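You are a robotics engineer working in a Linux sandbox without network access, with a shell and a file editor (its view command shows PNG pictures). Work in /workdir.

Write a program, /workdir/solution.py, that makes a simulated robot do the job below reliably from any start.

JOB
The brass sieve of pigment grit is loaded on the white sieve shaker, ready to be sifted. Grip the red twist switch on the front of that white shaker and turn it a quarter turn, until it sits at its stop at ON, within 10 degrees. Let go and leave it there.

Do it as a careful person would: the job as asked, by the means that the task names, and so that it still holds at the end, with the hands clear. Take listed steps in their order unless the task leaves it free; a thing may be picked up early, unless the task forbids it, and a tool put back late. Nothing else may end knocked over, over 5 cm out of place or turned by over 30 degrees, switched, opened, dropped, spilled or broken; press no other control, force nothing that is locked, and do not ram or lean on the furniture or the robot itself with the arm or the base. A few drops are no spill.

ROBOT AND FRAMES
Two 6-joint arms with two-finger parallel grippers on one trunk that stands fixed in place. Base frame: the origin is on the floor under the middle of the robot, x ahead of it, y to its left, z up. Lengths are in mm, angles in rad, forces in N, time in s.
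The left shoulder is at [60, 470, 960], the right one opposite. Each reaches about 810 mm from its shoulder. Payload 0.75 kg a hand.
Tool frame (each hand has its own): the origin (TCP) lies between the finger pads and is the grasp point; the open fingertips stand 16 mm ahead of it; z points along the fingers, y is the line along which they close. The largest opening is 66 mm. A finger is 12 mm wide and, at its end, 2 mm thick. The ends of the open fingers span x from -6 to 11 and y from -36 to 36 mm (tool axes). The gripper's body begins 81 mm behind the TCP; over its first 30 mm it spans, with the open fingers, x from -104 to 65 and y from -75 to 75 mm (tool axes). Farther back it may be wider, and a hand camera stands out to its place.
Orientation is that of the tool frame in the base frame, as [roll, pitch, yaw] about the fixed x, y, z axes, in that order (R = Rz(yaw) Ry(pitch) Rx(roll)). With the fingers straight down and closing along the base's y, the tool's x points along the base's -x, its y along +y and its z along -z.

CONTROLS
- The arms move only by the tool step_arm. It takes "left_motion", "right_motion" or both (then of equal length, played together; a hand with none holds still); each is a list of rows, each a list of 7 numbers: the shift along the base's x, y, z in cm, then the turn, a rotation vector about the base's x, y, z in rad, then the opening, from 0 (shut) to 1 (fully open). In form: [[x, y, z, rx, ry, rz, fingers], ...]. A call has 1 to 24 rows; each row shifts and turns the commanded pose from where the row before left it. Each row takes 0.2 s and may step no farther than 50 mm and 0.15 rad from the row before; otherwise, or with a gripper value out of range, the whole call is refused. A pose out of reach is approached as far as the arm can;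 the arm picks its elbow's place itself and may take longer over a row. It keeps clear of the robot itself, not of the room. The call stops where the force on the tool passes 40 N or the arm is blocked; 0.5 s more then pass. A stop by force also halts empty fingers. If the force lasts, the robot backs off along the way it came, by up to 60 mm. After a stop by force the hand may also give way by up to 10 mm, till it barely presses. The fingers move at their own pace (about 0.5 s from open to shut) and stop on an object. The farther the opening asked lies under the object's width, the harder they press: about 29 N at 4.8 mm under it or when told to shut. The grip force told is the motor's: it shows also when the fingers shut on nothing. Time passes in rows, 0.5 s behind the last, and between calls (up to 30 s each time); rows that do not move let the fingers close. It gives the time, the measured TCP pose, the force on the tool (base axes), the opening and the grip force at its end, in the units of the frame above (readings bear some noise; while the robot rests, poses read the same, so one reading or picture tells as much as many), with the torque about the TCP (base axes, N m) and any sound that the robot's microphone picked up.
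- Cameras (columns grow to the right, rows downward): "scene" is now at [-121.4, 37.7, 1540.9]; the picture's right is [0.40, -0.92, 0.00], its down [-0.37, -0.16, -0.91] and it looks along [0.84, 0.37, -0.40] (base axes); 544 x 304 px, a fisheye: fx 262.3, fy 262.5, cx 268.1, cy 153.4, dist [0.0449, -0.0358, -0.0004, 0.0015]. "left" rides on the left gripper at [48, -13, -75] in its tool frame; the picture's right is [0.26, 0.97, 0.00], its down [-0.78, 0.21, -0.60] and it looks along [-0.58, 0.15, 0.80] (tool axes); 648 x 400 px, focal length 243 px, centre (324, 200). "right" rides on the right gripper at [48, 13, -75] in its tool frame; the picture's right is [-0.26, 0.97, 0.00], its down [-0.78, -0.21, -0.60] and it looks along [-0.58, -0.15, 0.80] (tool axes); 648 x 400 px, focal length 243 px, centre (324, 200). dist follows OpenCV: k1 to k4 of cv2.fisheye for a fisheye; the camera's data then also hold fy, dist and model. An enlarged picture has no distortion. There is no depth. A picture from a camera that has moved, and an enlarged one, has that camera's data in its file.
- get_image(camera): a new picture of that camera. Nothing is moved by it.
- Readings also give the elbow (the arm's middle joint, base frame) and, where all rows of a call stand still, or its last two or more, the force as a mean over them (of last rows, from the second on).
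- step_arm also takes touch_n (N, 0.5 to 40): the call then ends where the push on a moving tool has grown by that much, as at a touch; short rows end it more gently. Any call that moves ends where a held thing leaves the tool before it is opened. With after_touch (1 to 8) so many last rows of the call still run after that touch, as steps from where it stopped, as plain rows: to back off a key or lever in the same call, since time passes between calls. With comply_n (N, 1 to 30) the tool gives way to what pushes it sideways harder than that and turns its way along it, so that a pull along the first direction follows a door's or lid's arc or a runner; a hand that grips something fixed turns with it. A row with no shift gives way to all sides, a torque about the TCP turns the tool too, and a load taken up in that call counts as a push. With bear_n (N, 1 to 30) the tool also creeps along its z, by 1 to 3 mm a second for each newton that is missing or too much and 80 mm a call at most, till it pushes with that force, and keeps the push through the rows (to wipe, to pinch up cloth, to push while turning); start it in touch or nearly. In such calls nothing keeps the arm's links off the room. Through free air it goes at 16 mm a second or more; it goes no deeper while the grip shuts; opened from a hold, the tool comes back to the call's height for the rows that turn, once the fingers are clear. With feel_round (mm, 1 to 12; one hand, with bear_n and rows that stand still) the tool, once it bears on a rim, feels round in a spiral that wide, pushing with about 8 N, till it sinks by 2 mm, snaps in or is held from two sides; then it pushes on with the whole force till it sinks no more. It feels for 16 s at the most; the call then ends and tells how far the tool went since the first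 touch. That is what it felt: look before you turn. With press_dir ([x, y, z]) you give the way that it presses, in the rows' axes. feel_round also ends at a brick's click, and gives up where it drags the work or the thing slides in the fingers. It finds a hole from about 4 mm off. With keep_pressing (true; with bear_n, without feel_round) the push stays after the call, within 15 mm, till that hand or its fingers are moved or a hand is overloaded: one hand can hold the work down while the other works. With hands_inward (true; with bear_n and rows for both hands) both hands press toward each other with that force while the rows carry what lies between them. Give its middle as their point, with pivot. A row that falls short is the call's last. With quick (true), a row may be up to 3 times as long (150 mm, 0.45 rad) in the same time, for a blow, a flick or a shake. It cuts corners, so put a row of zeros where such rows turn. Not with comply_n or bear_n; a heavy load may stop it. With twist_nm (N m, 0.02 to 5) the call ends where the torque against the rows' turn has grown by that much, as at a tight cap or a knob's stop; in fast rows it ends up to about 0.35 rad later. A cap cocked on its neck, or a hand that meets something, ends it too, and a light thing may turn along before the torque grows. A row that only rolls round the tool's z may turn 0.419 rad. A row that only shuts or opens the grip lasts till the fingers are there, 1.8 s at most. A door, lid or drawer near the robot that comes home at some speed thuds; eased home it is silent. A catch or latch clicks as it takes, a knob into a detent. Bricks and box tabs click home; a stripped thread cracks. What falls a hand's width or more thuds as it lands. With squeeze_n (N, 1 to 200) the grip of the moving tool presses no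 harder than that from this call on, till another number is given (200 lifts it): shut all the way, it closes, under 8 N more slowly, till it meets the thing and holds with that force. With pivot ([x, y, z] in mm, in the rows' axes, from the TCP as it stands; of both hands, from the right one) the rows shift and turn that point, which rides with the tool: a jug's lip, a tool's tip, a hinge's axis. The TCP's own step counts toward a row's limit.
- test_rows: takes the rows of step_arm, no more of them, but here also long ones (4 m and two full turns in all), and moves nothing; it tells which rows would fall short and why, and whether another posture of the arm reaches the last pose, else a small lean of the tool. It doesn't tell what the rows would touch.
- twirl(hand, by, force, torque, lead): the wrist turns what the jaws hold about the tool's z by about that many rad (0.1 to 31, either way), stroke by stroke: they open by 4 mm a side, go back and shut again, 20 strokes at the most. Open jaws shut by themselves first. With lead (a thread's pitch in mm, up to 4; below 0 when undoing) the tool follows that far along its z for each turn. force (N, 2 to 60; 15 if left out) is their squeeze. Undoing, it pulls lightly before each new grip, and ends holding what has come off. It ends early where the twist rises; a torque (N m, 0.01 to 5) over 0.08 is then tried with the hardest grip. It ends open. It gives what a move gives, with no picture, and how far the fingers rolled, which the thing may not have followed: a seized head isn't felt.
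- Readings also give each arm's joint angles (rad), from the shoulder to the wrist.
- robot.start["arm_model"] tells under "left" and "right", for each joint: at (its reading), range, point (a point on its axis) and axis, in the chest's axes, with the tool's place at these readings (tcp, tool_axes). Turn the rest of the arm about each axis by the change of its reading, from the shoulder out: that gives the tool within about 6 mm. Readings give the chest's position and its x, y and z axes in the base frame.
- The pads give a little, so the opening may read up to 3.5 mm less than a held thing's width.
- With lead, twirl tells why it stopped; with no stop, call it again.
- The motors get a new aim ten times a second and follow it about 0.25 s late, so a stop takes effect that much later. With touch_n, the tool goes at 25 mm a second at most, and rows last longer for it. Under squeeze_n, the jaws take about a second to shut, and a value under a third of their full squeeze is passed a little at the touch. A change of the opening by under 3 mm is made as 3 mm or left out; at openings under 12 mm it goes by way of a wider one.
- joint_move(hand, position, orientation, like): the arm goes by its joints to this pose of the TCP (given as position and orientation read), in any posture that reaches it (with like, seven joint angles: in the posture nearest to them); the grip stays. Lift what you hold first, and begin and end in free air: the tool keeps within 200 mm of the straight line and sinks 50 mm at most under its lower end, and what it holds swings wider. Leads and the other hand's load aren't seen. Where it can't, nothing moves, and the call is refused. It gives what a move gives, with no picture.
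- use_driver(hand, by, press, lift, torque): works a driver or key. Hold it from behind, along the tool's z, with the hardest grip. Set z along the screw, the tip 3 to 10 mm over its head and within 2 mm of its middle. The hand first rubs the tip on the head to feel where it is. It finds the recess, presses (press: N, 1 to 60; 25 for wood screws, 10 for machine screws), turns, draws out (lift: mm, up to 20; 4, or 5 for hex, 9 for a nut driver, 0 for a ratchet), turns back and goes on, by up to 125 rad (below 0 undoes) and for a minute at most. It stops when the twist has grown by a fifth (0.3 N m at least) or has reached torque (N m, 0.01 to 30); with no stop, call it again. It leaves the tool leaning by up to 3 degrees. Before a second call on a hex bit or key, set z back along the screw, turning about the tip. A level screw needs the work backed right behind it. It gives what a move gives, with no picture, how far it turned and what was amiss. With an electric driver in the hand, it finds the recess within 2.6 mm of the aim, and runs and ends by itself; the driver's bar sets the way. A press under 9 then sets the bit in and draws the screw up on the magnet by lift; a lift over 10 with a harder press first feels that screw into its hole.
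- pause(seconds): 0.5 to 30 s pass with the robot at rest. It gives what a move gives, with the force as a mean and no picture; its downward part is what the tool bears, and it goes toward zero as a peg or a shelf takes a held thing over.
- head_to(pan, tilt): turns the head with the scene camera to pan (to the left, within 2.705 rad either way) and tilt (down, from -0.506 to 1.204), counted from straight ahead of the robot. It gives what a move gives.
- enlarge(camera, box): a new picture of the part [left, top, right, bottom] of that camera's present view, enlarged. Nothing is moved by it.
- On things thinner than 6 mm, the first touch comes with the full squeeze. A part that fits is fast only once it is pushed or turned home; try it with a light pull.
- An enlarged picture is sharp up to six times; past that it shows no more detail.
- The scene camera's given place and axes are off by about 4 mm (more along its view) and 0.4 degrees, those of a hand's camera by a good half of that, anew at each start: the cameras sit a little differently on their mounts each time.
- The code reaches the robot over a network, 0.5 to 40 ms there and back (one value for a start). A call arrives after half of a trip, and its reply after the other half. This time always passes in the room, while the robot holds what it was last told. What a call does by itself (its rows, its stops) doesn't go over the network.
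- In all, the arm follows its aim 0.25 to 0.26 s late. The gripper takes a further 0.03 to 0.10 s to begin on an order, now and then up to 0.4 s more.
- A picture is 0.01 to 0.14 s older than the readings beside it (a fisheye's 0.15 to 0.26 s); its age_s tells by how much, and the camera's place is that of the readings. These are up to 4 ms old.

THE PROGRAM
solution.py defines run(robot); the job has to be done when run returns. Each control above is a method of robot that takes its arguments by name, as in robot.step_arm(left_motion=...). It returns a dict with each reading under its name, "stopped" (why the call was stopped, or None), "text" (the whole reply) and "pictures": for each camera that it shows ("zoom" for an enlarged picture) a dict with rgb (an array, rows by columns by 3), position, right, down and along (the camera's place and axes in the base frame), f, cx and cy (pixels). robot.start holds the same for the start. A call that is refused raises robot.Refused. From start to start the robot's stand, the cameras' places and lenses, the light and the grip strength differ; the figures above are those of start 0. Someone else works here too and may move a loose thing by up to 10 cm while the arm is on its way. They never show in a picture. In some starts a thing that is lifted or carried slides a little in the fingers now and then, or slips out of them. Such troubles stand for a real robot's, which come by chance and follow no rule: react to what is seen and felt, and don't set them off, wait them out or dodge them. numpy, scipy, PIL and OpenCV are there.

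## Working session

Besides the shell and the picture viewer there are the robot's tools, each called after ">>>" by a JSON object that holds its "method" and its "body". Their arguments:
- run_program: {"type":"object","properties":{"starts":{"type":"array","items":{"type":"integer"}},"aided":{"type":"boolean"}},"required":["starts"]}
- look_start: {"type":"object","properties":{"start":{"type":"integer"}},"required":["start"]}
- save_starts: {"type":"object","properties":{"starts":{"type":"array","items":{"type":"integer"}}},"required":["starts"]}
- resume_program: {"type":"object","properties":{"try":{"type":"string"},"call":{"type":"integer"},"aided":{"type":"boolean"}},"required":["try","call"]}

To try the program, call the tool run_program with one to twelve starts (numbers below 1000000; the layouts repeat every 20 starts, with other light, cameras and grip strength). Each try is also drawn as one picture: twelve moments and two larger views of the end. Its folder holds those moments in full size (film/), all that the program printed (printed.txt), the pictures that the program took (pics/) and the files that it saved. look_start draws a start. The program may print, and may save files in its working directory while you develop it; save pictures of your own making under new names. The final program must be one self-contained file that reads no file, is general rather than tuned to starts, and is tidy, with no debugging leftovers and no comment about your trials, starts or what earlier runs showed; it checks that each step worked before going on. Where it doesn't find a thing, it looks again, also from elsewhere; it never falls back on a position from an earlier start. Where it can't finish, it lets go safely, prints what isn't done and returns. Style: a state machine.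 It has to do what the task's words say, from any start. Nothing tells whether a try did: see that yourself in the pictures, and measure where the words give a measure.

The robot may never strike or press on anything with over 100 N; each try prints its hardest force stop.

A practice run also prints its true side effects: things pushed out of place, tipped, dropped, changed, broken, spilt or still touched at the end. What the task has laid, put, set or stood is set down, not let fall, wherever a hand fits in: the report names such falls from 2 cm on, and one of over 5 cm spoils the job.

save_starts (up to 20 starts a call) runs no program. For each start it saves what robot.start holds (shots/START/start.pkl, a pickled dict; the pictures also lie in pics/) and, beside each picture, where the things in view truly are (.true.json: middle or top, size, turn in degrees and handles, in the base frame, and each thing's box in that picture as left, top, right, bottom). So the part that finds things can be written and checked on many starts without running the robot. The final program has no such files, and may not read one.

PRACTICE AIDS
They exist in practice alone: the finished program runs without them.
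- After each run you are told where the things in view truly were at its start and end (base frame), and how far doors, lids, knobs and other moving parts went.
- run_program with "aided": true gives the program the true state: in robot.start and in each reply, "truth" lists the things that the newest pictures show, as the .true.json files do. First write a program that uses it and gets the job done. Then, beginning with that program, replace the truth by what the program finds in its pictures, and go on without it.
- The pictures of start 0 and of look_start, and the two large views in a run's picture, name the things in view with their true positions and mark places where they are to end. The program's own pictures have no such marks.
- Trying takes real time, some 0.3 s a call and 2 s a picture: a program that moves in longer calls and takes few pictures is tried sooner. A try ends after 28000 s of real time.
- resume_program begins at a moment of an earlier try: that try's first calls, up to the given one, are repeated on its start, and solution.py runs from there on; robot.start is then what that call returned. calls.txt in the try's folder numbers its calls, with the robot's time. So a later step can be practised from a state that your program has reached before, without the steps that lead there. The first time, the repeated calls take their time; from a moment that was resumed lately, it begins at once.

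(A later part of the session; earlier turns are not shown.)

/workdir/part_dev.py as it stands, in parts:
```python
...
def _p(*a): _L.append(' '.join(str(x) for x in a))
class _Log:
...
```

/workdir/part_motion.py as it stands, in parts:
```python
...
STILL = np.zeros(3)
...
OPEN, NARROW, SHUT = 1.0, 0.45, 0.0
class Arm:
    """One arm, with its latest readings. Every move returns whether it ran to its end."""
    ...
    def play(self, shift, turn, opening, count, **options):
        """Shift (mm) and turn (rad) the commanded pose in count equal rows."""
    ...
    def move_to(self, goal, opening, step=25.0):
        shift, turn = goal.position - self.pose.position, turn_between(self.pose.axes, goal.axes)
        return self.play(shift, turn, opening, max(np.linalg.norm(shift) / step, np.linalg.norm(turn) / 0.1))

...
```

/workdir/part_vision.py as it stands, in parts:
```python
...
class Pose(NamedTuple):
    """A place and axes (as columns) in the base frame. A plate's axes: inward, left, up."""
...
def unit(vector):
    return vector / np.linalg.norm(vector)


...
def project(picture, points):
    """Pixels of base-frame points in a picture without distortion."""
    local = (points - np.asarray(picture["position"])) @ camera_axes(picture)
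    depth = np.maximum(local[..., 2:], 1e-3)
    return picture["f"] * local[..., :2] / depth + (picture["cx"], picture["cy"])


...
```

```bash
cd /workdir; cat part_head.py part_vision.py
```

```text
"""Turn the red twist switch of the white sieve shaker from OFF to ON.

The head camera finds the switch plate by its red knob and its print. The nearer hand then
homes in with its own camera, grips the knob's bar, rolls its wrist until it feels the stop,
lets go, and reads the pointer to see that the switch stands at ON.
"""
from enum import Enum, auto
from typing import NamedTuple

import cv2
import numpy as np
from scipy.optimize import least_squares
from scipy.spatial.transform import Rotation

# --------------------------------------------------------------------------- the switch
# Plate coordinates: u to the right, v up, height out of the plate; mm from the switch's axis.

KNOB_RADIUS = 21.0          # of a circle as large as the knob's outline
BAR_FRONT = 30.0            # height of the bar's front, which bears the white pointer
BAR_THICKNESS = 12.0
ON_ANGLE = np.radians(45)   # the pointer's angle, clockwise from upright

_RING = [(0.5 + 0.5 * np.cos(t), 0.5 + 0.5 * np.sin(t)) for t in np.linspace(0, 2 * np.pi, 17)]
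_BOWL = [(0, 0), (0, 1), (0.7, 1), (1, 0.8), (1, 0.6), (0.7, 0.4), (0, 0.4)]
STROKES = {
    "O": [_RING],
    "F": [[(0, 0), (0, 1), (1, 1)], [(0, 0.47), (1, 0.47)]],
    "E": [[(1, 0), (0, 0), (0, 1), (1, 1)], [(0, 0.5), (0.9, 0.5)]],
    "N": [[(0, 0), (0, 1), (1, 0), (1, 1)]],
    "W": [[(0, 1), (0.25, 0), (0.5, 1), (0.75, 0), (1, 1)]],
    "P": [_BOWL],
    "R": [_BOWL, [(0.55, 0.4), (1, 0)]],
}
LETTERS = [  # the print round the knob: letter, left, right, bottom, top
    ("O", -35.34, -28.02, 20.94, 29.05), ("F", -24.93, -20.24, 21.01, 28.65),
    ("F", -16.92, -12.21, 20.94, 28.65),
    ("O", 13.78, 22.19, 20.23, 29.49), ("N", 25.71, 32.41, 20.33, 29.39),
    ("P", -24.34, -18.48, -39.16, -31.49), ("O", -15.57, -7.74, -39.82, -31.16),
    ("W", -5.57, 5.59, -39.83, -31.35), ("E", 8.34, 14.31, -39.47, -31.50),
    ("R", 17.62, 23.96, -39.20, -31.38),
]
LETTER_MIDDLES = np.array([((l + r) / 2, (b + t) / 2) for _, l, r, b, t in LETTERS])

PX = 4                      # pixels per mm in a flattened view of the plate
HALF = 64 * PX              # half of that view's width in pixels
GRID_U, GRID_V = np.meshgrid(np.arange(-HALF, HALF + 1) / PX, np.arange(HALF, -HALF - 1, -1) / PX)


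class Pose(NamedTuple):
    """A place and axes (as columns) in the base frame. A plate's axes: inward, left, up."""
    position: np.ndarray
    axes: np.ndarray


def rotation(vector):
    return Rotation.from_rotvec(vector).as_matrix()


def turn_between(start, end):
    return Rotation.from_matrix(end @ start.T).as_rotvec()


def unit(vector):
    return vector / np.linalg.norm(vector)


def on_plate(plate, u, v, height=0.0):
    local = np.stack(np.broadcast_arrays(-height, -np.asarray(u), np.asarray(v)), axis=-1)
    return plate.position + local @ plate.axes.T


# --------------------------------------------------------------------------- seeing

def camera_axes(picture):
    return np.column_stack([picture["right"], picture["down"], picture["along"]])


def project(picture, points):
    """Pixels of base-frame points in a picture without distortion."""
    local = (points - np.asarray(picture["position"])) @ camera_axes(picture)
    depth = np.maximum(local[..., 2:], 1e-3)
    return picture["f"] * local[..., :2] / depth + (picture["cx"], picture["cy"])


def sample(picture, points):
    pixels = np.clip(project(picture, points), -10, 1e4).astype(np.float32)
    return cv2.remap(picture["rgb"].astype(np.float32), pixels, None, cv2.INTER_LINEAR)


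def whiteness(rgb):
    """High where a colour is both bright and unsaturated."""
    return np.maximum(2 * rgb.min(axis=-1) - rgb.max(axis=-1), 0)


def red_spots(picture):
    """Red blobs on a pale ground as (column, row, radius), the likeliest knob first."""
    rgb = cv2.GaussianBlur(picture["rgb"].astype(np.float32), (0, 0), 0.7)
    red = (rgb[..., 0] > 1.9 * rgb[..., 1:].max(axis=-1)) & (rgb[..., 0] > 25)
    count, _, stats, middles = cv2.connectedComponentsWithStats(red.astype(np.uint8))
    white = whiteness(rgb)
    rows, columns = np.indices(red.shape)
    spots = []
    for (_, _, width, height, area), (column, row) in zip(stats[1:], middles[1:]):
        if area < 20 or area < 0.4 * width * height or max(width, height) > 2.2 * min(width, height):
            continue
        radius = np.sqrt(area / np.pi)
        distance = np.hypot(columns - column, rows - row)
        ground = np.median(white[(distance > 1.3 * radius) & (distance < 2.3 * radius)])
        if ground > 25:
            spots.append((ground * np.sqrt(radius), column, row, radius))
    return [spot[1:] for spot in sorted(spots, reverse=True)]


def draw_print():
    """The plate's letters as a flattened view shows them."""
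    fine = 4
    canvas = np.zeros((GRID_U.shape[0] * fine,) * 2, np.uint8)
    for letter, left, right, bottom, top in LETTERS:
        for stroke in STROKES[letter]:
            points = np.array(stroke) * (right - left, top - bottom) + (left, bottom)
            pixels = (points * (PX, -PX) + HALF + 0.5) * fine - 0.5
            cv2.polylines(canvas, [np.round(pixels).astype(np.int32)], False, 255, round(1.8 * PX * fine))
    return cv2.resize(canvas, GRID_U.shape, interpolation=cv2.INTER_AREA).astype(np.float32) / 255


PRINT = draw_print()


def ink_view(picture, plate):
    """The picture flattened onto the plate, with thin dark strokes as 1 and the rest as 0."""
    bright = cv2.GaussianBlur(sample(picture, on_plate(plate, GRID_U, GRID_V)).max(axis=-1), (0, 0), 1)
    disc = cv2.getStructuringElement(cv2.MORPH_ELLIPSE, (5 * PX + 1,) * 2)
    ground = cv2.morphologyEx(bright, cv2.MORPH_CLOSE, disc)
    return (ground - bright) / (ground + 30)


def match_print(ink):
    """Where the letters lie (u, v) when the whole print is scaled, turned and shifted to fit."""
    def coarse(image):
        return cv2.GaussianBlur(image, (0, 0), PX)[::PX, ::PX]

    view, pattern, middle, margin = coarse(ink), coarse(PRINT), HALF // PX, 14
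    best = (-1.0, None)
    for scale in np.geomspace(0.82, 1.22, 11):
        for degrees in range(-12, 13, 3):
            warp = cv2.getRotationMatrix2D((middle, middle), degrees, scale)
            warped = cv2.warpAffine(pattern, warp, pattern.shape)[margin:-margin, margin:-margin]
            _, score, _, corner = cv2.minMaxLoc(cv2.matchTemplate(view, warped, cv2.TM_CCOEFF_NORMED))
            if score > best[0]:
                pixels = (LETTER_MIDDLES * (1, -1)) @ warp[:, :2].T + corner - margin
                best = (score, pixels * (1, -1))
    return best[1]


def match_letters(ink, slack):
    """The letters that show clearly within slack mm of their places: indices and (u, v)."""
    pattern, reach = cv2.GaussianBlur(PRINT, (0, 0), 1.2), round(slack * PX)
    indices, places = [], []
    for index, (_, left, right, bottom, top) in enumerate(LETTERS):
        x0, x1, y0, y1 = (round(HALF + PX * edge) for edge in (left - 2, right + 2, -top - 2.5, -bottom + 2.5))
        scores = cv2.matchTemplate(ink[y0 - reach:y1 + reach, x0 - reach:x1 + reach],
                                   pattern[y0:y1, x0:x1], cv2.TM_CCOEFF_NORMED)
        _, score, _, (x, y) = cv2.minMaxLoc(scores)
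        if score < 0.8 or not (0 < x < 2 * reach and 0 < y < 2 * reach):
            continue
        shift = [at - reach + (a - c) / (2 * (a - 2 * b + c) - 1e-9)
                 for at, (a, b, c) in ((x, scores[y, x - 1:x + 2]), (y, scores[y - 1:y + 2, x]))]
        indices.append(index)
        places.append(LETTER_MIDDLES[index] + np.array(shift) * (1, -1) / PX)
    return indices, np.array(places)


def fit_plate(picture, plate, indices, places, prior_axes, doubt):
    """The plate's pose that brings these letters to where the flattened view showed them."""
    seen = project(picture, on_plate(plate, *places.T))
    noise = 0.12 * picture["f"] / np.linalg.norm(plate.position - picture["position"])

    def moved(change):
        return Pose(plate.position + change[:3], rotation(change[3:] / 100) @ plate.axes)

    def misfit(change):
        pose = moved(change)
        pixels = project(picture, on_plate(pose, *LETTER_MIDDLES[indices].T))
        return np.r_[(pixels - seen).ravel() / noise, turn_between(prior_axes, pose.axes) / doubt]

    return moved(least_squares(misfit, np.zeros(6), loss="soft_l1", diff_step=None, x_scale=1.0).x)


def locate_plate(picture, axes, doubt):
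    """The pose of the switch plate in a picture without distortion, or None.

    axes: how the plate is expected to face; doubt: by how much (rad about x, y, z) it may not.
    """
    for column, row, radius in red_spots(picture)[:3]:
        ray = camera_axes(picture) @ (column - picture["cx"], row - picture["cy"], picture["f"])
        knob = picture["position"] + ray * KNOB_RADIUS / radius
        plate = Pose(knob + axes[:, 0] * BAR_FRONT / 2, axes)
        indices, places = list(range(len(LETTERS))), match_print(ink_view(picture, plate))
        plate = fit_plate(picture, plate, indices, places, axes, np.minimum(doubt, 0.02))
        for slack in (3.0, 1.5, 1.0):
            indices, places = match_letters(ink_view(picture, plate), slack)
            if len(indices) < 4 or np.ptp(places[:, 1]) < 30:
                break
            plate = fit_plate(picture, plate, indices, places, axes, doubt)
        else:
            return plate
    return None


def on_white_housing(picture, plate):
    """Whether the housing on both sides of the plate is as white as the plate itself."""
    def white_at(u_range, v_range):
        u, v = np.meshgrid(np.linspace(*u_range, 12), np.linspace(*v_range, 12))
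        return np.percentile(whiteness(sample(picture, on_plate(plate, u, v))), 70)

    housing = max(white_at((50, 80), (-35, 35)), white_at((-58, -48), (-35, 35)))
    return housing > 0.6 * white_at((-40, 40), (33, 42))


def pointer_angle(picture, plate):
    """The angle of the bar's white stripe, clockwise from upright, or None if it doesn't show."""
    angles = np.radians(np.arange(-90, 90.1, 0.5))[:, None]
    along = np.linspace(7, 17, 21)

    def line(aside):
        u = along * np.sin(angles) + aside * np.cos(angles)
        v = along * np.cos(angles) - aside * np.sin(angles)
        return sample(picture, on_plate(plate, u, v, BAR_FRONT))[..., 1].mean(axis=1)

    stripe = sum(line(aside) for aside in (-1, -0.5, 0, 0.5, 1)) / 5
    flanks = np.maximum(line(-3), line(3))
    contrast = (stripe - flanks) / (stripe + flanks + 20)
    if contrast.max() < 0.2:
        return None
    weights = np.maximum(contrast - 0.7 * contrast.max(), 0)
    return float(weights @ angles[:, 0] / weights.sum())
```

```bash
cd /workdir; ls runs; cat runs/009_start4/printed.txt; cut -c1-330 runs/009_start4/log.txt | head -120
```

```text
002_start1
003_start7
004_start7
005_start7
006_start10
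006_start2
006_start3
006_start7
007_start10
007_start7
008_start10
009_start10
009_start19
009_start3
009_start4
009_start6
009_start7
Not done: switching the shaker ON and leaving it clear; the switch is still 11 degrees short.
find uncover find stage check aim grip turn release check aim grip turn release check aim grip turn release check aim grip turn release check aim grip turn release check aim grip turn release check withdraw
-- FIND
   sight False
   sight False
   sight False
   sight False
-- UNCOVER
6.3 l P [255.0, 377.5, 1156.5] F [9.2, -5.3, 8.2] tw 0.06 q [0.44, -0.41, 1.66, 0.0, 1.91, 0.44] gap 66.0 0.1 [0.0]  
8.4 r P [254.9, -375.7, 1154.0] F [9.7, 3.9, 8.0] tw -0.07 q [0.45, -0.42, 1.67, 0.01, 1.9, 0.44] gap 66.0 0.1 [0.0]  
-- FIND
   sight True [545.8 -47.4 962.5] [-0.2 -0.2  0.4] -43.4 8
-- STAGE
11.0 l P [248.1, 382.8, 1151.0] F [9.6, -2.0, 10.6] tw -0.07 q [0.44, -0.44, 1.69, -0.0, 1.91, 0.43] gap 66.0 0.0 [0.0]  
14.7 r P [404.7, -59.4, 1010.8] F [-4.1, -14.0, 1.3] tw -0.01 q [1.22, 0.41, 1.67, -1.5, 1.13, 1.23] gap 66.0 0.1 [0.0]  
-- CHECK
   sight True [547.8 -51.  968.8] [ 2.7 -0.2 -0.7] -44.7 10 tool off [  -1.4  -13.4 -117.4] [-0.7  0.1 -2.3]
-- AIM
16.8 r P [435.8, -46.9, 992.6] F [-8.2, -13.5, 1.8] tw -0.05 q [1.16, 0.52, 1.58, -1.54, 1.09, 1.27] gap 66.0 0.0 [0.0]  
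   sight True [547.4 -51.3 968.2] [ 2.6 -0.2 -0.8] -44.5 10 tool off [ -3.7   2.1 -82.5] [-0.2 -0.4 -0.7]
18.7 r P [462.5, -51.2, 984.1] F [-7.9, -14.0, 2.4] tw -0.01 q [1.11, 0.55, 1.54, -1.56, 1.05, 1.28] gap 66.0 0.1 [0.0]  
   sight True [547.6 -51.2 968.4] [ 2.7 -0.3 -0.8] -44.4 10 tool off [  0.6  -0.  -54.6] [-0.   0.  -0.1]
20.4 r P [487.0, -49.0, 978.1] F [-9.1, -14.2, 2.3] tw -0.13 q [1.06, 0.6, 1.47, -1.57, 1.01, 1.26] gap 66.0 0.0 [0.0]  
   sight True [547.1 -50.6 967.9] [ 2.7 -0.2 -0.8] -44.1 10 tool off [ -1.3   0.5 -29. ] [-0. -0. -0.]
-- GRIP
22.3 r P [499.9, -51.0, 973.5] F [-9.2, -13.9, 2.3] tw -0.01 q [1.04, 0.62, 1.45, -1.58, 0.99, 1.27] gap 30.0 0.0 [0.0]  
   offset [  0.9  -0.2 -15.4]
23.6 r P [514.9, -50.3, 970.8] F [-9.9, -14.8, 2.0] tw 0.03 q [1.01, 0.65, 1.41, -1.59, 0.96, 1.25] gap 30.0 0.0 [0.0]  
   offset [-0.5 -0.5 -0.2]
24.7 r P [515.6, -50.6, 970.9] F [-11.3, -13.5, 2.0] tw 0.02 q [1.01, 0.65, 1.41, -1.58, 0.96, 1.25] gap 14.0 24.7 [-0.0]  
-- TURN
29.2 r P [516.7, -51.7, 970.9] F [-14.2, -20.7, 3.2] tw 0.33 q [1.01, 0.66, 1.38, -1.55, 0.98, 2.78] gap 14.4 24.6 [89.9] click 
30.0 r P [516.6, -51.6, 970.7] F [-8.5, -11.1, 5.3] tw 0.69 q [1.01, 0.66, 1.38, -1.55, 0.98, 2.81] gap 14.6 25.0 [90.0]  
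-- RELEASE
31.3 r P [515.2, -48.9, 964.9] F [-6.5, -7.6, 0.1] tw -0.09 q [1.02, 0.67, 1.38, -1.55, 0.98, 2.85] gap 66.0 0.0 [66.2]  
33.4 r P [457.4, -46.3, 989.6] F [9.1, 16.9, -4.5] tw 0.04 q [1.12, 0.56, 1.5, -1.5, 1.07, 2.84] gap 66.0 0.0 [66.2]  
-- CHECK
   sight True [547.6 -53.2 969.2] [ 2.6 -0.3 -0.9] 20.5 10 tool off [ -0.1   6.9 -60.7] [ 1.7  0.6 26.2]
-- AIM
35.6 r P [436.1, -49.6, 992.9] F [8.8, 16.2, -5.9] tw -0.05 q [1.16, 0.5, 1.58, -1.53, 1.08, 2.45] gap 66.0 0.1 [66.2]  
   sight True [548.  -52.6 969.4] [ 2.6 -0.3 -0.8] 22.0 10 tool off [  0.7   2.4 -82.5] [-0.   0.6 -0.8]
37.4 r P [458.3, -56.3, 1002.3] F [-7.3, -11.7, 1.1] tw -0.02 q [1.11, 0.5, 1.56, -1.56, 1.05, 2.46] gap 66.0 0.1 [66.2]  
   sight True [548.1 -51.6 970. ] [ 2.7 -0.4 -0.7] 21.6 10 tool off [-15.4   1.7 -63.4] [-0.5 -0.5  0.9]
39.3 r P [487.7, -52.6, 980.9] F [-8.6, -13.5, 2.1] tw -0.08 q [1.06, 0.59, 1.49, -1.59, 1.0, 2.46] gap 66.0 0.0 [66.2]  
   sight True [547.6 -51.8 969.7] [ 2.6 -0.3 -0.8] 21.2 8 tool off [ -2.1  -0.4 -29.1] [-0.4 -0.2  0.9]
-- GRIP
41.2 r P [499.7, -52.1, 976.1] F [-9.6, -14.2, 2.0] tw -0.07 q [1.04, 0.62, 1.45, -1.58, 0.99, 2.44] gap 29.8 0.1 [66.2]  
   offset [ -0.4  -0.5 -16.3]
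42.5 r P [516.4, -50.0, 970.5] F [-11.3, -15.1, 2.1] tw -0.02 q [1.01, 0.66, 1.39, -1.58, 0.97, 2.41] gap 29.8 0.0 [66.2]  
   offset [1.6 0.9 1.3]
43.6 r P [516.9, -50.7, 969.3] F [-7.7, -4.8, 3.5] tw -0.01 q [1.01, 0.66, 1.39, -1.58, 0.97, 2.4] gap 13.0 25.0 [67.4]  
-- TURN
45.4 r P [516.6, -50.3, 969.5] F [-14.6, -18.8, 3.5] tw 0.40 q [1.01, 0.66, 1.39, -1.58, 0.97, 2.8] gap 14.0 24.9 [90.0] click 
46.1 r P [516.5, -50.3, 969.3] F [-10.4, -15.1, 4.6] tw 0.62 q [1.01, 0.66, 1.39, -1.58, 0.97, 2.84] gap 14.4 24.7 [90.0]  
-- RELEASE
47.4 r P [516.4, -50.0, 964.5] F [-7.5, -9.5, 0.0] tw -0.10 q [1.01, 0.67, 1.39, -1.58, 0.97, 2.89] gap 66.0 0.1 [74.7]  
49.5 r P [458.3, -45.7, 988.7] F [9.7, 16.5, -6.1] tw 0.03 q [1.12, 0.56, 1.5, -1.52, 1.07, 2.87] gap 66.0 0.1 [74.7]  
-- CHECK
   sight True [547.6 -53.2 969.6] [ 2.7 -0.3 -0.8] 29.6 10 tool off [  2.3   6.9 -59.5] [ 0.8  0.  17.2]
-- AIM
51.5 r P [438.2, -53.0, 992.9] F [8.4, 17.0, -4.6] tw -0.12 q [1.15, 0.5, 1.59, -1.54, 1.08, 2.62] gap 66.0 0.0 [74.7]  
   sight True [547.9 -52.8 969.7] [ 2.6 -0.3 -0.8] 30.8 10 tool off [ -1.   -0.1 -80.3] [ 0.2  0.2 -0.7]
53.4 r P [457.3, -57.0, 1001.8] F [-7.5, -11.6, 0.6] tw -0.07 q [1.11, 0.5, 1.57, -1.56, 1.05, 2.62] gap 66.0 0.1 [74.7]  
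   sight True [547.9 -51.8 970.1] [ 2.7 -0.3 -0.8] 30.8 10 tool off [-14.5   3.2 -64. ] [-0.4 -0.3  0.4]
55.7 r P [486.9, -52.1, 982.7] F [-8.4, -14.4, 1.5] tw -0.13 q [1.06, 0.59, 1.49, -1.58, 1.01, 2.62] gap 66.0 0.0 [74.7]  
   sight True [547.7 -52.  969.6] [ 2.7 -0.3 -0.7] 28.9 10 tool off [ -3.    1.5 -30.5] [-0.  -0.4  2.7]
-- GRIP
57.6 r P [499.0, -49.9, 975.2] F [-8.8, -14.7, 1.7] tw -0.08 q [1.04, 0.62, 1.45, -1.58, 0.98, 2.57] gap 30.0 0.0 [74.7]  
   offset [  1.7   1.1 -16.9]
58.9 r P [515.9, -51.6, 971.0] F [-11.7, -14.6, 2.4] tw -0.06 q [1.01, 0.65, 1.41, -1.59, 0.96, 2.55] gap 29.8 0.0 [74.7]  
   offset [ 0.6 -0.2  0.6]
60.0 r P [516.1, -51.5, 970.6] F [-9.2, -9.0, 4.0] tw -0.09 q [1.01, 0.65, 1.41, -1.59, 0.96, 2.55] gap 13.2 25.1 [75.7]  
-- TURN
61.4 r P [516.3, -51.7, 970.5] F [-15.2, -20.7, 3.9] tw 0.49 q [1.01, 0.65, 1.41, -1.59, 0.96, 2.81] gap 14.0 25.4 [90.0] click 
62.1 r P [516.0, -51.8, 970.5] F [-14.2, -18.2, 3.8] tw 0.58 q [1.01, 0.65, 1.4, -1.58, 0.96, 2.84] gap 14.4 25.1 [90.0]  
62.8 r P [516.1, -51.8, 970.3] F [-14.1, -17.7, 3.8] tw 0.63 q [1.01, 0.65, 1.4, -1.59, 0.96, 2.89] gap 15.0 25.1 [90.0]  
63.5 r P [516.1, -51.8, 970.2] F [-9.0, -8.6, 4.7] tw 0.67 q [1.01, 0.66, 1.4, -1.59, 0.96, 2.94] gap 15.6 24.8 [90.0]  
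64.4 r P [516.2, -51.5, 969.8] F [-13.8, -16.9, 5.4] tw 0.78 q [1.01, 0.66, 1.4, -1.59, 0.97, 2.99] gap 16.4 24.7 [90.0]  
-- RELEASE
65.5 r P [516.3, -50.6, 963.5] F [-5.5, -7.8, 0.7] tw -0.07 q [1.01, 0.67, 1.4, -1.59, 0.97, 3.05] gap 66.0 0.0 [68.3]  
67.6 r P [457.3, -47.8, 991.0] F [8.3, 16.3, -5.2] tw -0.01 q [1.12, 0.55, 1.52, -1.53, 1.06, 3.03] gap 66.0 0.1 [68.3]  
-- CHECK
   sight True [547.8 -53.2 969.5] [ 2.7 -0.3 -0.8] 22.8 10 tool off [ -1.3   6.1 -61.3] [ 0.5 -0.2 33.1]
-- AIM
70.4 r P [438.4, -53.1, 992.1] F [7.8, 17.0, -5.2] tw -0.12 q [1.15, 0.5, 1.59, -1.53, 1.08, 2.49] gap 66.0 0.0 [68.3]  
   sight True [547.8 -52.6 969.9] [ 2.6 -0.4 -0.8] 24.3 10 tool off [ -0.4  -1.  -79.8] [ 0.3  0.7 -1. ]
72.4 r P [457.8, -55.9, 1002.1] F [-8.6, -13.6, 1.4] tw -0.01 q [1.11, 0.5, 1.57, -1.56, 1.05, 2.5] gap 66.0 0.0 [68.3]  
   sight True [547.7 -51.7 969.9] [ 2.7 -0.3 -0.7] 23.9 10 tool off [-14.9   2.6 -63.4] [-0.6 -0.3  1. ]
74.7 r P [486.3, -50.8, 979.7] F [-8.5, -13.0, 3.2] tw -0.09 q [1.06, 0.59, 1.48, -1.58, 1.01, 2.5] gap 66.0 0.1 [68.3]  
   sight True [547.8 -51.7 969.5] [ 2.7 -0.3 -0.8] 23.3 8 tool off [ -0.    0.7 -30.4] [-0.1 -0.2  1.2]
-- GRIP
76.7 r P [499.7, -50.1, 976.9] F [-10.1, -14.8, 1.8] tw 0.03 q [1.04, 0.62, 1.45, -1.58, 0.98, 2.46] gap 30.0 0.1 [68.3]  
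   offset [ -0.3   1.6 -16.7]
78.0 r P [515.9, -51.0, 969.9] F [-10.4, -14.0, 2.0] tw -0.12 q [1.01, 0.65, 1.4, -1.58, 0.96, 2.45] gap 30.0 0.1 [68.3]  
   offset [ 1.6 -0.4  0.8]
79.2 r P [516.6, -50.7, 969.5] F [-9.2, -8.6, 4.8] tw -0.03 q [1.01, 0.66, 1.4, -1.58, 0.96, 2.45] gap 13.0 24.9 [69.1]  
-- TURN
80.7 r P [516.5, -50.5, 969.8] F [-12.6, -17.1, 2.5] tw 0.31 q [1.01, 0.66, 1.4, -1.58, 0.96, 2.81] gap 14.0 24.9 [90.0] click 
81.4 r P [516.5, -50.5, 969.7] F [-10.2, -11.5, 3.2] tw 0.63 q [1.01, 0.66, 1.4, -1.58, 0.96, 2.84] gap 14.4 25.6 [90.0]  
-- RELEASE
82.7 r P [516.0, -51.8, 963.9] F [-7.1, -9.1, 1.0] tw -0.10 q [1.01, 0.67, 1.4, -1.58, 0.97, 2.89] gap 66.0 0.0 [73.2]  
84.8 r P [458.9, -46.1, 988.9] F [9.0, 15.5, -5.7] tw 0.02 q [1.12, 0.56, 1.51, -1.52, 1.06, 2.87] gap 66.0 0.1 [73.2]  
-- CHECK
   sight True [547.9 -53.2 969.6] [ 2.6 -0.3 -0.8] 28.0 10 tool off [  1.6   6.7 -59.3] [ 0.8  0.1 18.9]
-- AIM
87.0 r P [438.2, -52.8, 994.9] F [8.0, 15.4, -5.1] tw -0.05 q [1.15, 0.5, 1.59, -1.54, 1.08, 2.58] gap 66.0 0.1 [73.2]  
   sight True [547.9 -52.7 969.7] [ 2.6 -0.3 -0.8] 29.4 10 tool off [ -2.4   1.  -80.8] [-0.   0.4 -1.4]
88.9 r P [457.1, -56.5, 1002.8] F [-7.9, -13.1, 1.9] tw -0.05 q [1.11, 0.5, 1.57, -1.56, 1.05, 2.6] gap 66.0 0.1 [73.2]  
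   sight True [548.  -51.7 969.8] [ 2.7 -0.3 -0.7] 29.2 10 tool off [-15.4   3.8 -64.6] [-0.6 -0.3  0.8]
91.0 r P [487.4, -52.0, 979.0] F [-9.6, -13.7, 0.8] tw -0.06 q [1.06, 0.59, 1.49, -1.58, 1.0, 2.6] gap 66.0 0.0 [73.2]  
   sight True [547.8 -52.3 969.9] [ 2.6 -0.3 -0.8] 27.9 8 tool off [  0.4  -0.3 -29.1] [-0.2 -0.2  2.1]
-- GRIP
92.9 r P [499.7, -51.9, 976.0] F [-10.6, -14.5, 2.3] tw -0.09 q [1.04, 0.61, 1.45, -1.58, 0.98, 2.55] gap 30.0 0.0 [73.2]  
   offset [  0.2  -0.1 -16.4]
94.2 r P [514.8, -52.2, 971.0] F [-10.2, -13.6, 2.9] tw -0.08 q [1.01, 0.65, 1.41, -1.59, 0.96, 2.54] gap 30.0 0.0 [73.2]  
   offset [ 0.9 -0.9 -0.5]
95.4 r P [515.1, -51.9, 970.7] F [-13.8, -19.0, 2.9] tw 0.08 q [1.01, 0.65, 1.41, -1.59, 0.96, 2.53] gap 13.2 25.4 [73.4]  
-- TURN
96.7 r P [515.2, -52.1, 970.6] F [-12.2, -15.8, 2.0] tw 0.47 q [1.01, 0.65, 1.41, -1.59, 0.97, 2.81] gap 14.0 24.9 [90.0] click 
97.4 r P [515.4, -51.8, 970.5] F [-17.5, -21.6, 4.0] tw 0.66 q [1.01, 0.65, 1.41, -1.59, 0.97, 2.85] gap 14.4 25.0 [90.0]  
98.1 r P [515.4, -51.7, 970.3] F [-19.0, -23.8, 3.3] tw 0.73 q [1.01, 0.66, 1.4, -1.58, 0.97, 2.89] gap 15.0 25.2 [90.0]  
-- RELEASE
```

```bash
cd /workdir; for s in 10 6 19 7 3; do echo "=== $s"; grep -v sight runs/009_start$s/log.txt | awk '/-- GRIP/{p=1} /-- CHECK/{p=0} p' | grep -v offset | cut -c1-200; done; head -60 runs/009_start4/calls.txt | cut -c1-200
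```

```text
=== 10
-- GRIP
15.5 r P [489.8, -0.8, 972.8] F [-11.1, -17.6, 1.7] tw -0.03 q [1.09, 0.7, 1.31, -1.56, 0.95, 1.13] gap 30.0 0.1 [0.0]  
17.0 r P [505.8, 2.1, 969.9] F [-8.1, -9.9, 2.4] tw 0.03 q [1.06, 0.74, 1.25, -1.57, 0.92, 1.1] gap 30.0 0.0 [0.0]  
18.1 r P [506.7, 2.2, 970.3] F [-4.3, -2.4, 2.4] tw -0.19 q [1.06, 0.74, 1.25, -1.57, 0.92, 1.12] gap 14.8 23.0 [-0.0]  
-- TURN
22.6 r P [506.8, 2.7, 970.6] F [-6.5, -12.7, 3.5] tw 0.33 q [1.06, 0.74, 1.24, -1.55, 0.93, 2.65] gap 13.3 22.6 [90.0] click 
23.4 r P [506.8, 2.7, 970.5] F [-4.8, -9.2, 3.7] tw 0.50 q [1.06, 0.74, 1.24, -1.55, 0.93, 2.69] gap 13.7 23.0 [90.0]  
24.1 r P [506.7, 2.6, 970.3] F [-9.3, -17.3, 2.9] tw 0.68 q [1.06, 0.74, 1.24, -1.55, 0.93, 2.73] gap 14.4 23.2 [90.0]  
-- RELEASE
26.3 r P [506.8, 2.7, 970.4] F [-3.2, -4.0, -0.6] tw 0.06 q [1.06, 0.74, 1.24, -1.55, 0.93, 2.72] gap 65.7 0.0 [90.0]  
28.4 r P [448.3, 1.2, 987.3] F [8.7, 19.8, -5.6] tw -0.00 q [1.16, 0.63, 1.38, -1.51, 1.02, 2.77] gap 65.7 0.0 [90.0]  
=== 6
-- GRIP
16.6 r P [545.7, -57.2, 977.4] F [-11.7, -13.0, 2.3] tw 0.03 q [0.96, 0.7, 1.3, -1.58, 0.96, 1.1] gap 30.0 0.1 [0.0]  
18.0 r P [561.6, -57.8, 974.2] F [-11.8, -14.9, 2.0] tw 0.04 q [0.94, 0.74, 1.24, -1.58, 0.95, 1.08] gap 30.0 0.0 [0.0]  
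19.1 r P [562.2, -56.9, 972.5] F [-9.1, -10.1, 0.5] tw 0.02 q [0.94, 0.75, 1.24, -1.57, 0.94, 1.08] gap 13.2 30.8 [0.1]  
-- TURN
23.6 r P [561.9, -55.6, 972.6] F [-11.1, -11.9, 2.0] tw 0.13 q [0.94, 0.75, 1.22, -1.55, 0.95, 2.63] gap 13.2 30.6 [89.2] click 
24.4 r P [561.9, -55.5, 972.6] F [-5.9, -5.6, 4.2] tw 0.67 q [0.94, 0.75, 1.22, -1.55, 0.95, 2.65] gap 13.2 31.1 [90.0]  
-- RELEASE
25.7 r P [562.9, -57.0, 973.3] F [-10.9, -15.8, 2.1] tw 0.04 q [0.94, 0.75, 1.22, -1.55, 0.95, 2.69] gap 65.6 0.1 [90.0]  
27.8 r P [503.9, -52.7, 990.7] F [10.8, 16.7, -4.9] tw 0.04 q [1.04, 0.63, 1.37, -1.51, 1.04, 2.71] gap 65.6 0.2 [90.0]  
=== 19
-- GRIP
21.8 r P [508.6, -28.8, 971.6] F [-13.0, -16.7, 2.3] tw -0.10 q [1.04, 0.69, 1.31, -1.49, 0.97, 1.14] gap 30.0 0.1 [0.0]  
23.1 r P [523.9, -29.7, 965.5] F [-11.8, -16.6, 2.2] tw -0.10 q [1.02, 0.72, 1.26, -1.49, 0.95, 1.12] gap 30.0 0.0 [0.0]  
24.3 r P [523.4, -26.9, 964.2] F [-8.3, -12.5, 0.0] tw -0.12 q [1.02, 0.73, 1.26, -1.5, 0.95, 1.14] gap 14.7 33.5 [-0.0]  
-- TURN
29.2 r P [522.9, -25.0, 963.8] F [-7.6, -8.7, 0.1] tw 0.18 q [1.02, 0.74, 1.23, -1.46, 0.96, 2.66] gap 13.3 33.2 [89.6] click 
29.9 r P [523.0, -25.0, 963.8] F [-5.8, -8.6, 1.8] tw 0.73 q [1.02, 0.74, 1.23, -1.46, 0.96, 2.68] gap 13.3 33.1 [90.0]  
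-- RELEASE
31.2 r P [524.6, -26.9, 964.3] F [-5.8, -8.0, 1.8] tw 0.07 q [1.02, 0.74, 1.23, -1.46, 0.96, 2.73] gap 65.7 0.0 [90.0]  
33.3 r P [467.9, -24.2, 989.6] F [10.6, 19.0, -4.5] tw 0.04 q [1.12, 0.62, 1.35, -1.42, 1.06, 2.73] gap 65.7 0.1 [90.0]  
=== 7
-- GRIP
16.2 r P [487.5, -34.6, 983.5] F [-8.2, -12.3, 2.1] tw -0.12 q [1.07, 0.61, 1.45, -1.62, 0.98, 1.22] gap 29.9 0.0 [0.0]  
17.5 r P [502.9, -33.2, 978.9] F [-9.8, -14.3, 2.2] tw 0.02 q [1.04, 0.65, 1.41, -1.62, 0.95, 1.2] gap 29.9 0.1 [0.0]  
18.6 r P [502.7, -31.8, 977.6] F [-7.3, -8.7, 2.0] tw -0.21 q [1.04, 0.65, 1.4, -1.62, 0.95, 1.21] gap 13.9 27.7 [-0.0]  
-- TURN
23.6 r P [505.6, -37.3, 978.0] F [-12.9, -16.5, 3.2] tw 0.43 q [1.04, 0.65, 1.39, -1.58, 0.97, 2.74] gap 14.5 27.9 [90.0] click 
24.3 r P [505.6, -37.3, 978.0] F [-12.6, -15.0, 4.2] tw 0.61 q [1.04, 0.65, 1.39, -1.58, 0.97, 2.77] gap 14.5 28.0 [90.0]  
25.2 r P [505.6, -37.2, 977.6] F [-17.2, -22.9, 4.3] tw 0.77 q [1.04, 0.65, 1.39, -1.59, 0.97, 2.82] gap 15.1 28.1 [90.0]  
-- RELEASE
26.4 r P [503.5, -33.4, 973.4] F [-7.9, -9.3, -0.5] tw -0.10 q [1.04, 0.67, 1.38, -1.59, 0.97, 2.87] gap 66.1 0.0 [65.6]  
28.5 r P [445.2, -30.3, 1000.0] F [8.9, 16.4, -4.3] tw 0.05 q [1.16, 0.55, 1.49, -1.53, 1.07, 2.85] gap 66.1 0.0 [65.6]  
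-- GRIP
36.3 r P [485.3, -38.3, 980.4] F [-7.7, -14.4, 1.8] tw -0.10 q [1.07, 0.6, 1.48, -1.63, 0.98, 2.42] gap 29.9 0.0 [65.6]  
37.6 r P [502.1, -37.8, 976.2] F [-10.2, -15.0, 2.0] tw -0.04 q [1.04, 0.64, 1.43, -1.63, 0.96, 2.39] gap 29.9 0.0 [65.6]  
38.8 r P [502.1, -35.9, 977.3] F [-7.9, -11.7, 0.6] tw 0.13 q [1.04, 0.64, 1.42, -1.63, 0.95, 2.39] gap 12.8 27.9 [66.7]  
-- TURN
40.5 r P [502.5, -36.6, 976.8] F [-10.2, -14.2, 2.9] tw 0.54 q [1.04, 0.64, 1.42, -1.62, 0.96, 2.78] gap 13.9 28.2 [90.0] click 
41.2 r P [502.6, -36.6, 976.6] F [-10.8, -12.2, 4.2] tw 0.74 q [1.04, 0.64, 1.42, -1.62, 0.96, 2.82] gap 14.5 27.8 [90.0]  
42.0 r P [502.6, -36.6, 976.4] F [-12.5, -19.6, 3.5] tw 0.84 q [1.04, 0.64, 1.42, -1.62, 0.96, 2.86] gap 14.8 28.3 [90.0]  
-- RELEASE
43.4 r P [503.2, -36.4, 975.7] F [-7.2, -9.0, 2.5] tw -0.07 q [1.04, 0.65, 1.42, -1.62, 0.96, 2.92] gap 66.1 0.0 [89.0]  
45.5 r P [444.2, -37.0, 996.7] F [8.5, 16.5, -5.6] tw 0.01 q [1.15, 0.53, 1.54, -1.57, 1.05, 2.91] gap 66.1 0.1 [89.0]  
=== 3
-- GRIP
16.0 r P [533.2, -39.9, 965.8] F [-12.0, -14.0, 1.6] tw -0.03 q [0.98, 0.68, 1.35, -1.56, 0.86, 1.16] gap 30.0 0.0 [0.0]  
17.3 r P [547.5, -38.3, 962.2] F [-11.6, -15.4, 2.3] tw 0.05 q [0.96, 0.72, 1.29, -1.57, 0.84, 1.14] gap 30.0 0.0 [0.0]  
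18.5 r P [549.9, -40.6, 965.0] F [-8.4, -2.4, 6.0] tw -0.13 q [0.95, 0.72, 1.29, -1.57, 0.85, 1.16] gap 13.8 28.8 [-0.0]  
-- TURN
23.4 r P [551.8, -42.8, 965.1] F [-15.3, -19.7, 5.0] tw 0.23 q [0.95, 0.73, 1.27, -1.56, 0.88, 2.7] gap 14.1 28.8 [90.0] click 
24.1 r P [551.7, -42.8, 964.9] F [-14.4, -20.2, 5.8] tw 0.63 q [0.95, 0.73, 1.27, -1.56, 0.88, 2.72] gap 14.1 28.8 [90.0]  
-- RELEASE
25.5 r P [549.8, -39.7, 959.8] F [-7.5, -8.7, 1.8] tw -0.08 q [0.96, 0.74, 1.26, -1.55, 0.87, 2.76] gap 66.0 0.1 [82.4]  
27.6 r P [490.5, -38.1, 983.0] F [11.3, 16.9, -4.3] tw 0.06 q [1.06, 0.6, 1.43, -1.52, 0.96, 2.77] gap 66.0 0.0 [82.4]  
-- GRIP
35.1 r P [533.1, -41.0, 967.0] F [-10.3, -12.4, 2.1] tw -0.11 q [0.98, 0.68, 1.35, -1.58, 0.86, 2.63] gap 30.0 0.0 [82.4]  
36.5 r P [549.1, -40.0, 964.3] F [-13.1, -16.6, 1.2] tw 0.01 q [0.95, 0.71, 1.3, -1.58, 0.84, 2.61] gap 30.0 0.1 [82.4]  
37.6 r P [549.8, -41.0, 962.5] F [-17.7, -20.7, 2.5] tw 0.09 q [0.95, 0.72, 1.3, -1.58, 0.84, 2.6] gap 13.5 28.7 [84.2]  
-- TURN
38.6 r P [549.9, -40.8, 962.7] F [-13.3, -13.4, 3.6] tw 0.36 q [0.95, 0.72, 1.29, -1.57, 0.84, 2.71] gap 13.8 28.3 [90.0]  
39.3 r P [549.9, -40.8, 962.4] F [-14.9, -17.6, 4.8] tw 0.64 q [0.95, 0.72, 1.29, -1.57, 0.84, 2.75] gap 14.1 29.1 [90.0]  
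-- RELEASE
40.6 r P [550.3, -40.5, 963.3] F [-8.6, -9.9, 1.7] tw -0.06 q [0.95, 0.72, 1.29, -1.58, 0.84, 2.8] gap 66.0 0.0 [90.0]  
42.8 r P [492.2, -40.9, 985.8] F [10.8, 16.0, -4.8] tw 0.01 q [1.05, 0.58, 1.45, -1.54, 0.93, 2.8] gap 66.0 0.1 [90.0]  
1 1.2 s head_to
2 1.2 s get_image
3 1.3 s enlarge
4 1.5 s enlarge
5 2.2 s enlarge
6 2.7 s enlarge
7 6.3 s step_arm
8 8.4 s step_arm
9 9.4 s head_to
10 9.4 s get_image
11 9.5 s enlarge
12 11.0 s step_arm
13 14.7 s step_arm
14 14.7 s get_image
15 14.8 s enlarge
16 16.8 s step_arm
17 16.8 s get_image
18 16.9 s enlarge
19 18.7 s step_arm
20 18.7 s get_image
21 18.8 s enlarge
22 20.4 s step_arm
23 20.4 s get_image
24 20.5 s enlarge
25 22.3 s step_arm
26 23.6 s step_arm
27 24.7 s step_arm
28 29.2 s step_arm
29 30.0 s step_arm
30 31.3 s step_arm
31 33.4 s step_arm
32 33.4 s get_image
33 33.5 s enlarge
34 35.6 s step_arm
35 35.6 s get_image
36 35.7 s enlarge
37 37.4 s step_arm
38 37.4 s get_image
39 37.5 s enlarge
40 39.3 s step_arm
41 39.3 s get_image
42 39.4 s enlarge
43 41.2 s step_arm
44 42.5 s step_arm
45 43.6 s step_arm
46 45.4 s step_arm
47 46.1 s step_arm
48 47.4 s step_arm
49 49.5 s step_arm
50 49.5 s get_image
51 49.7 s enlarge
52 51.5 s step_arm
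53 51.5 s get_image
54 51.6 s enlarge
55 53.4 s step_arm
56 53.4 s get_image
57 53.5 s enlarge
58 55.7 s step_arm
59 55.7 s get_image
60 55.8 s enlarge
```

View /workdir/runs/009_start4/film.png

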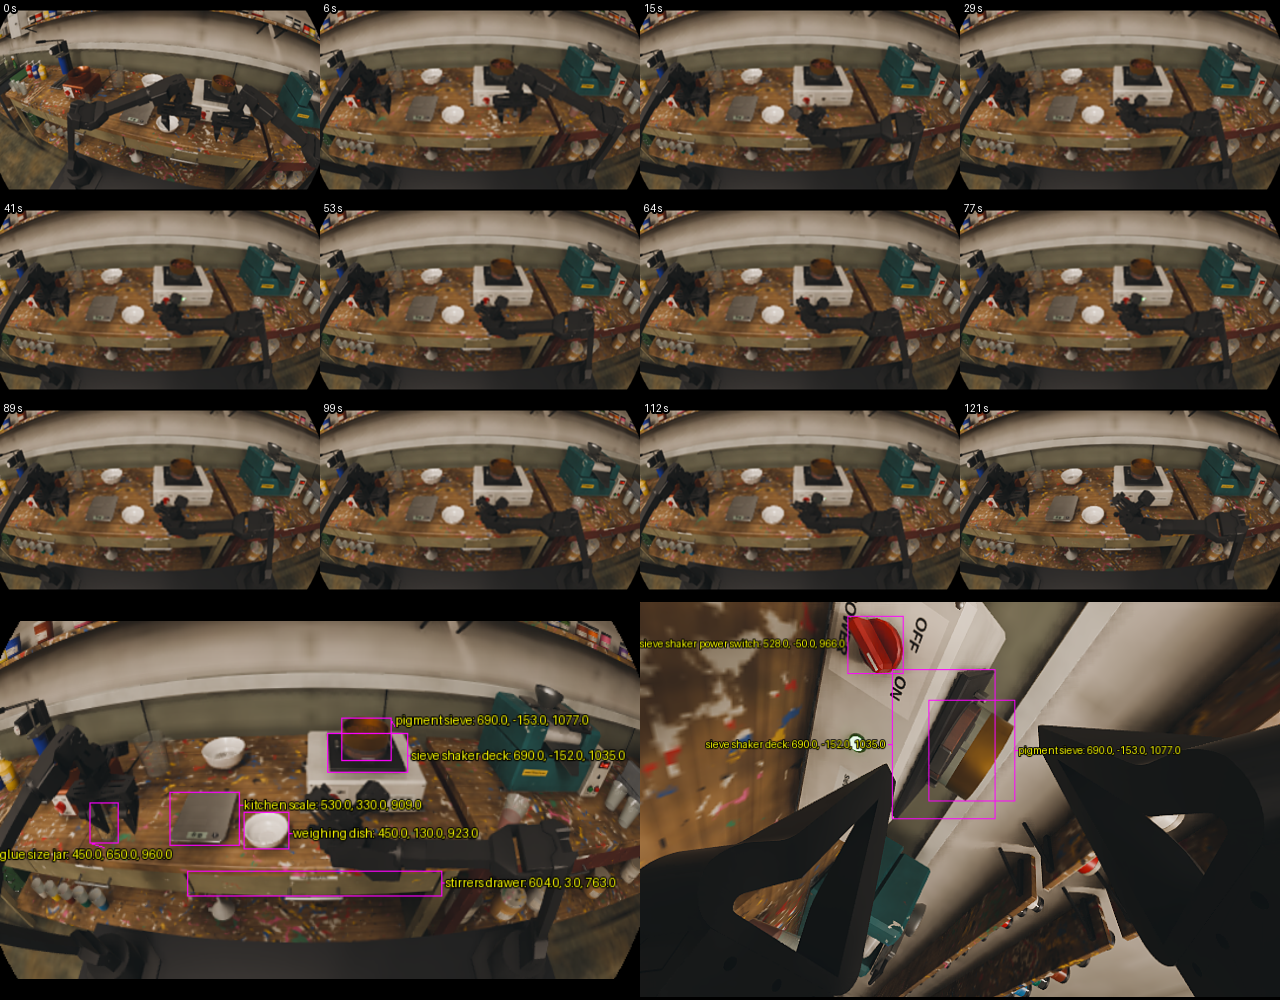

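```bash
cd /workdir; cat > exp_tail.py <<'EOF'

def run(robot):
    r = _Log(robot)
    arm = Arm(r, "right")
    try:
        experiment(r, arm)
    finally:
        print('\n'.join(_L))
EOF
cat > exp.py <<'EOF'

def experiment(r, arm):
    for gap in (10, 14, 17, 20, 23, 26, 30, 40, 66):
        _p('gap', gap)
        arm.play(STILL, STILL, gap / 66, 2)
EOF
cat part_head.py part_vision.py part_motion.py part_dev.py exp.py exp_tail.py > solution.py
```

```text
(no output)
```

>>> {"method": "resume_program", "body": {"try": "009_start4", "call": 29, "aided": true}}

```text
start 4: the program ran to its end; ended at 39 s after 9 calls; force stops 0; side effects: none; picture: runs/010_start4/film.png
truly, at the start (base frame, mm): sieve shaker power switch middle [528.0, -50.0, 966.0], turned to 0.0 degrees (shut 0.0, open 90.0); weighing dish middle [450.0, 130.0, 923.0], turned 90.0 degrees; kitchen scale middle [530.0, 330.0, 909.0], turned -90.0 degrees; pigment sieve middle [690.0, -150.0, 1077.0], turned 90.0 degrees; sieve shaker deck middle [690.0, -150.0, 1035.0], slid to 0.0 (shut -12.0, open 12.0)
truly, at the end (base frame, mm): sieve shaker power switch middle [528.0, -50.0, 966.0], turned to 77.7 degrees (shut 0.0, open 90.0); weighing dish middle [450.0, 130.0, 923.0], turned 90.0 degrees; sieve shaker deck middle [690.0, -149.0, 1035.0], slid to -0.8 (shut -12.0, open 12.0); stirrers drawer middle [604.0, 3.0, 763.0], slid to 0.0 (shut 0.0, open 371.0); pigment sieve middle [690.0, -149.0, 1077.0], turned 90.0 degrees; kitchen scale middle [530.0, 330.0, 909.0], turned -90.0 degrees; glue size jar middle [450.0, 650.0, 960.0], turned 90.0 degrees
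truly, parts that move: sieve shaker power switch turns from 0 (shut) to 90 (open) degrees: 0 at the start, 0 to 90 on the way, 77.7 at the end; sieve shaker deck slides from -12 (shut) to 12 (open) mm: 0 at the start, -2.9 to 2.9 on the way, -0.8 at the end; stirrers drawer slides from 0 (shut) to 371 (open) mm: 0 at the start, 0 to 0 on the way, 0 at the end
gap 10
30.9 r P [516.5, -51.5, 970.5] F [-10.3, -11.5, 5.1] tw 0.63 q [1.01, 0.66, 1.38, -1.55, 0.98, 2.82] gap 14.6 25.3 [90.0]  
gap 14
31.8 r P [516.4, -51.4, 970.2] F [-10.3, -12.1, 5.1] tw 0.06 q [1.01, 0.66, 1.38, -1.55, 0.98, 2.85] gap 15.2 4.6 [90.0]  
gap 17
33.2 r P [515.5, -50.2, 968.8] F [-8.6, -11.6, 2.7] tw -0.06 q [1.02, 0.67, 1.38, -1.55, 0.98, 2.86] gap 16.8 0.3 [86.4]  
gap 20
34.2 r P [515.5, -49.7, 969.2] F [-8.5, -10.4, 2.7] tw -0.12 q [1.02, 0.67, 1.38, -1.55, 0.98, 2.86] gap 19.8 0.1 [86.6]  
gap 23
35.1 r P [515.5, -49.8, 968.9] F [-12.2, -18.3, 1.4] tw 0.03 q [1.02, 0.67, 1.38, -1.55, 0.98, 2.86] gap 22.2 0.1 [86.6]  
gap 26
36.0 r P [515.1, -49.8, 968.1] F [-7.1, -5.6, 3.3] tw -0.15 q [1.02, 0.67, 1.38, -1.55, 0.98, 2.86] gap 25.4 0.0 [86.4]  
gap 30
37.1 r P [514.7, -50.0, 967.6] F [-7.4, -6.9, 2.3] tw -0.11 q [1.02, 0.67, 1.38, -1.54, 0.98, 2.86] gap 29.6 0.1 [85.4]  
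gap 40
38.3 r P [513.8, -49.7, 965.6] F [-11.9, -12.3, 3.0] tw -0.09 q [1.02, 0.67, 1.38, -1.53, 0.98, 2.85] gap 38.2 0.0 [82.2]  
gap 66
39.4 r P [515.3, -49.6, 965.3] F [-7.4, -10.2, -0.1] tw -0.11 q [1.02, 0.67, 1.38, -1.55, 0.98, 2.85] gap 66.0 0.1 [77.7]
```

```bash
cd /workdir; cat > exp.py <<'EOF'

def experiment(r, arm):
    left = Arm(r, "left")
    # side view by the left hand's camera
    z = unit(np.array([0.25, -0.75, -0.6]))
    y = unit(np.cross(z, [0, 0, 1.0]))
    axes = np.column_stack([np.cross(y, z), y, z])
    if axes[2, 0] < 0:
        axes = axes * (-1, -1, 1)
    _p(axes)
    left.move_to(Pose(np.array([400, 200, 1120.0]), axes), OPEN)
    left.move_to(Pose(np.array([490, 70, 1030.0]), axes), OPEN)
    for gap in (0, 17, 30, 40, 66):
        _p('gap', gap)
        arm.play(STILL, STILL, gap / 66, 2)
        v = r.get_image(camera="left")["pictures"]["left"]
        c = project(v, np.array([525.0, -50, 966]))
        _p(c)
        c = np.clip(c, 60, [580, 340])
        r.enlarge(camera="left", box=[int(c[0]-60), int(c[1]-60), int(c[0]+60), int(c[1]+60)])
        r.get_image(camera="right")
EOF
cat part_head.py part_vision.py part_motion.py part_dev.py exp.py exp_tail.py > solution.py
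```

```text
(no output)
```

>>> {"method": "resume_program", "body": {"try": "009_start4", "call": 29, "aided": true}}

```text
start 4: the program ran to its end; ended at 43 s after 22 calls; force stops 0; side effects: none; picture: runs/011_start4/film.png
truly, at the start (base frame, mm): sieve shaker power switch middle [528.0, -50.0, 966.0], turned to 0.0 degrees (shut 0.0, open 90.0); weighing dish middle [450.0, 130.0, 923.0], turned 90.0 degrees; kitchen scale middle [530.0, 330.0, 909.0], turned -90.0 degrees; pigment sieve middle [690.0, -150.0, 1077.0], turned 90.0 degrees; sieve shaker deck middle [690.0, -150.0, 1035.0], slid to 0.0 (shut -12.0, open 12.0)
truly, at the end (base frame, mm): sieve shaker power switch middle [528.0, -50.0, 966.0], turned to 77.7 degrees (shut 0.0, open 90.0); weighing dish middle [450.0, 130.0, 923.0], turned 90.0 degrees; sieve shaker deck middle [690.0, -148.0, 1035.0], slid to -1.7 (shut -12.0, open 12.0); stirrers drawer middle [604.0, 3.0, 763.0], slid to 0.0 (shut 0.0, open 371.0); pigment sieve middle [690.0, -149.0, 1077.0], turned 90.0 degrees; kitchen scale middle [530.0, 330.0, 909.0], turned -90.0 degrees; chalk bowl middle [830.0, 330.0, 936.0], turned 90.0 degrees
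truly, parts that move: sieve shaker power switch turns from 0 (shut) to 90 (open) degrees: 0 at the start, 0 to 90 on the way, 77.7 at the end; sieve shaker deck slides from -12 (shut) to 12 (open) mm: 0 at the start, -3 to 3 on the way, -1.7 at the end; stirrers drawer slides from 0 (shut) to 371 (open) mm: 0 at the start, 0 to 0 on the way, 0 at the end; kitchen scale tare button slides from 0 (shut) to 2 (open) mm: -0 at the start, -0 to -0 on the way, -0 at the end
[[ 0.2 -0.9  0.3]
 [-0.6 -0.3 -0.8]
 [ 0.8  0.  -0.6]]
34.7 l P [396.2, 203.7, 1122.4] F [1.0, 1.4, 6.5] tw -0.09 q [0.39, -0.16, 1.8, 0.78, 0.98, 2.01] gap 66.0 0.0 [90.0]  
37.1 l P [489.2, 69.2, 1021.5] F [-12.2, 8.7, -0.2] tw -0.08 q [0.58, 0.37, 1.44, 0.83, 0.73, 2.01] gap 66.0 0.1 [90.0]  
gap 0
38.0 r P [516.5, -51.4, 970.5] F [-9.7, -10.5, 5.9] tw 0.54 q [1.01, 0.66, 1.38, -1.55, 0.98, 2.82] gap 14.6 24.7 [90.0]  
[338.8  52.9]
gap 17
39.5 r P [515.3, -50.0, 969.0] F [-9.5, -11.9, 2.6] tw -0.09 q [1.02, 0.67, 1.38, -1.55, 0.98, 2.85] gap 17.2 0.5 [86.0]  
[339.   53.5]
gap 30
40.8 r P [514.7, -49.9, 967.4] F [-9.7, -8.2, 3.0] tw -0.09 q [1.02, 0.67, 1.38, -1.54, 0.98, 2.86] gap 29.4 0.0 [84.0]  
[339.2  53.7]
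gap 40
42.0 r P [513.8, -49.3, 965.4] F [-10.1, -7.8, 1.8] tw -0.12 q [1.02, 0.67, 1.38, -1.54, 0.98, 2.86] gap 39.0 0.1 [79.8]  
[339.3  54. ]
gap 66
43.1 r P [515.1, -49.0, 966.6] F [-8.0, -10.9, 1.0] tw -0.13 q [1.02, 0.67, 1.38, -1.55, 0.98, 2.86] gap 66.0 0.0 [77.7]  
[339.3  54.3]
```

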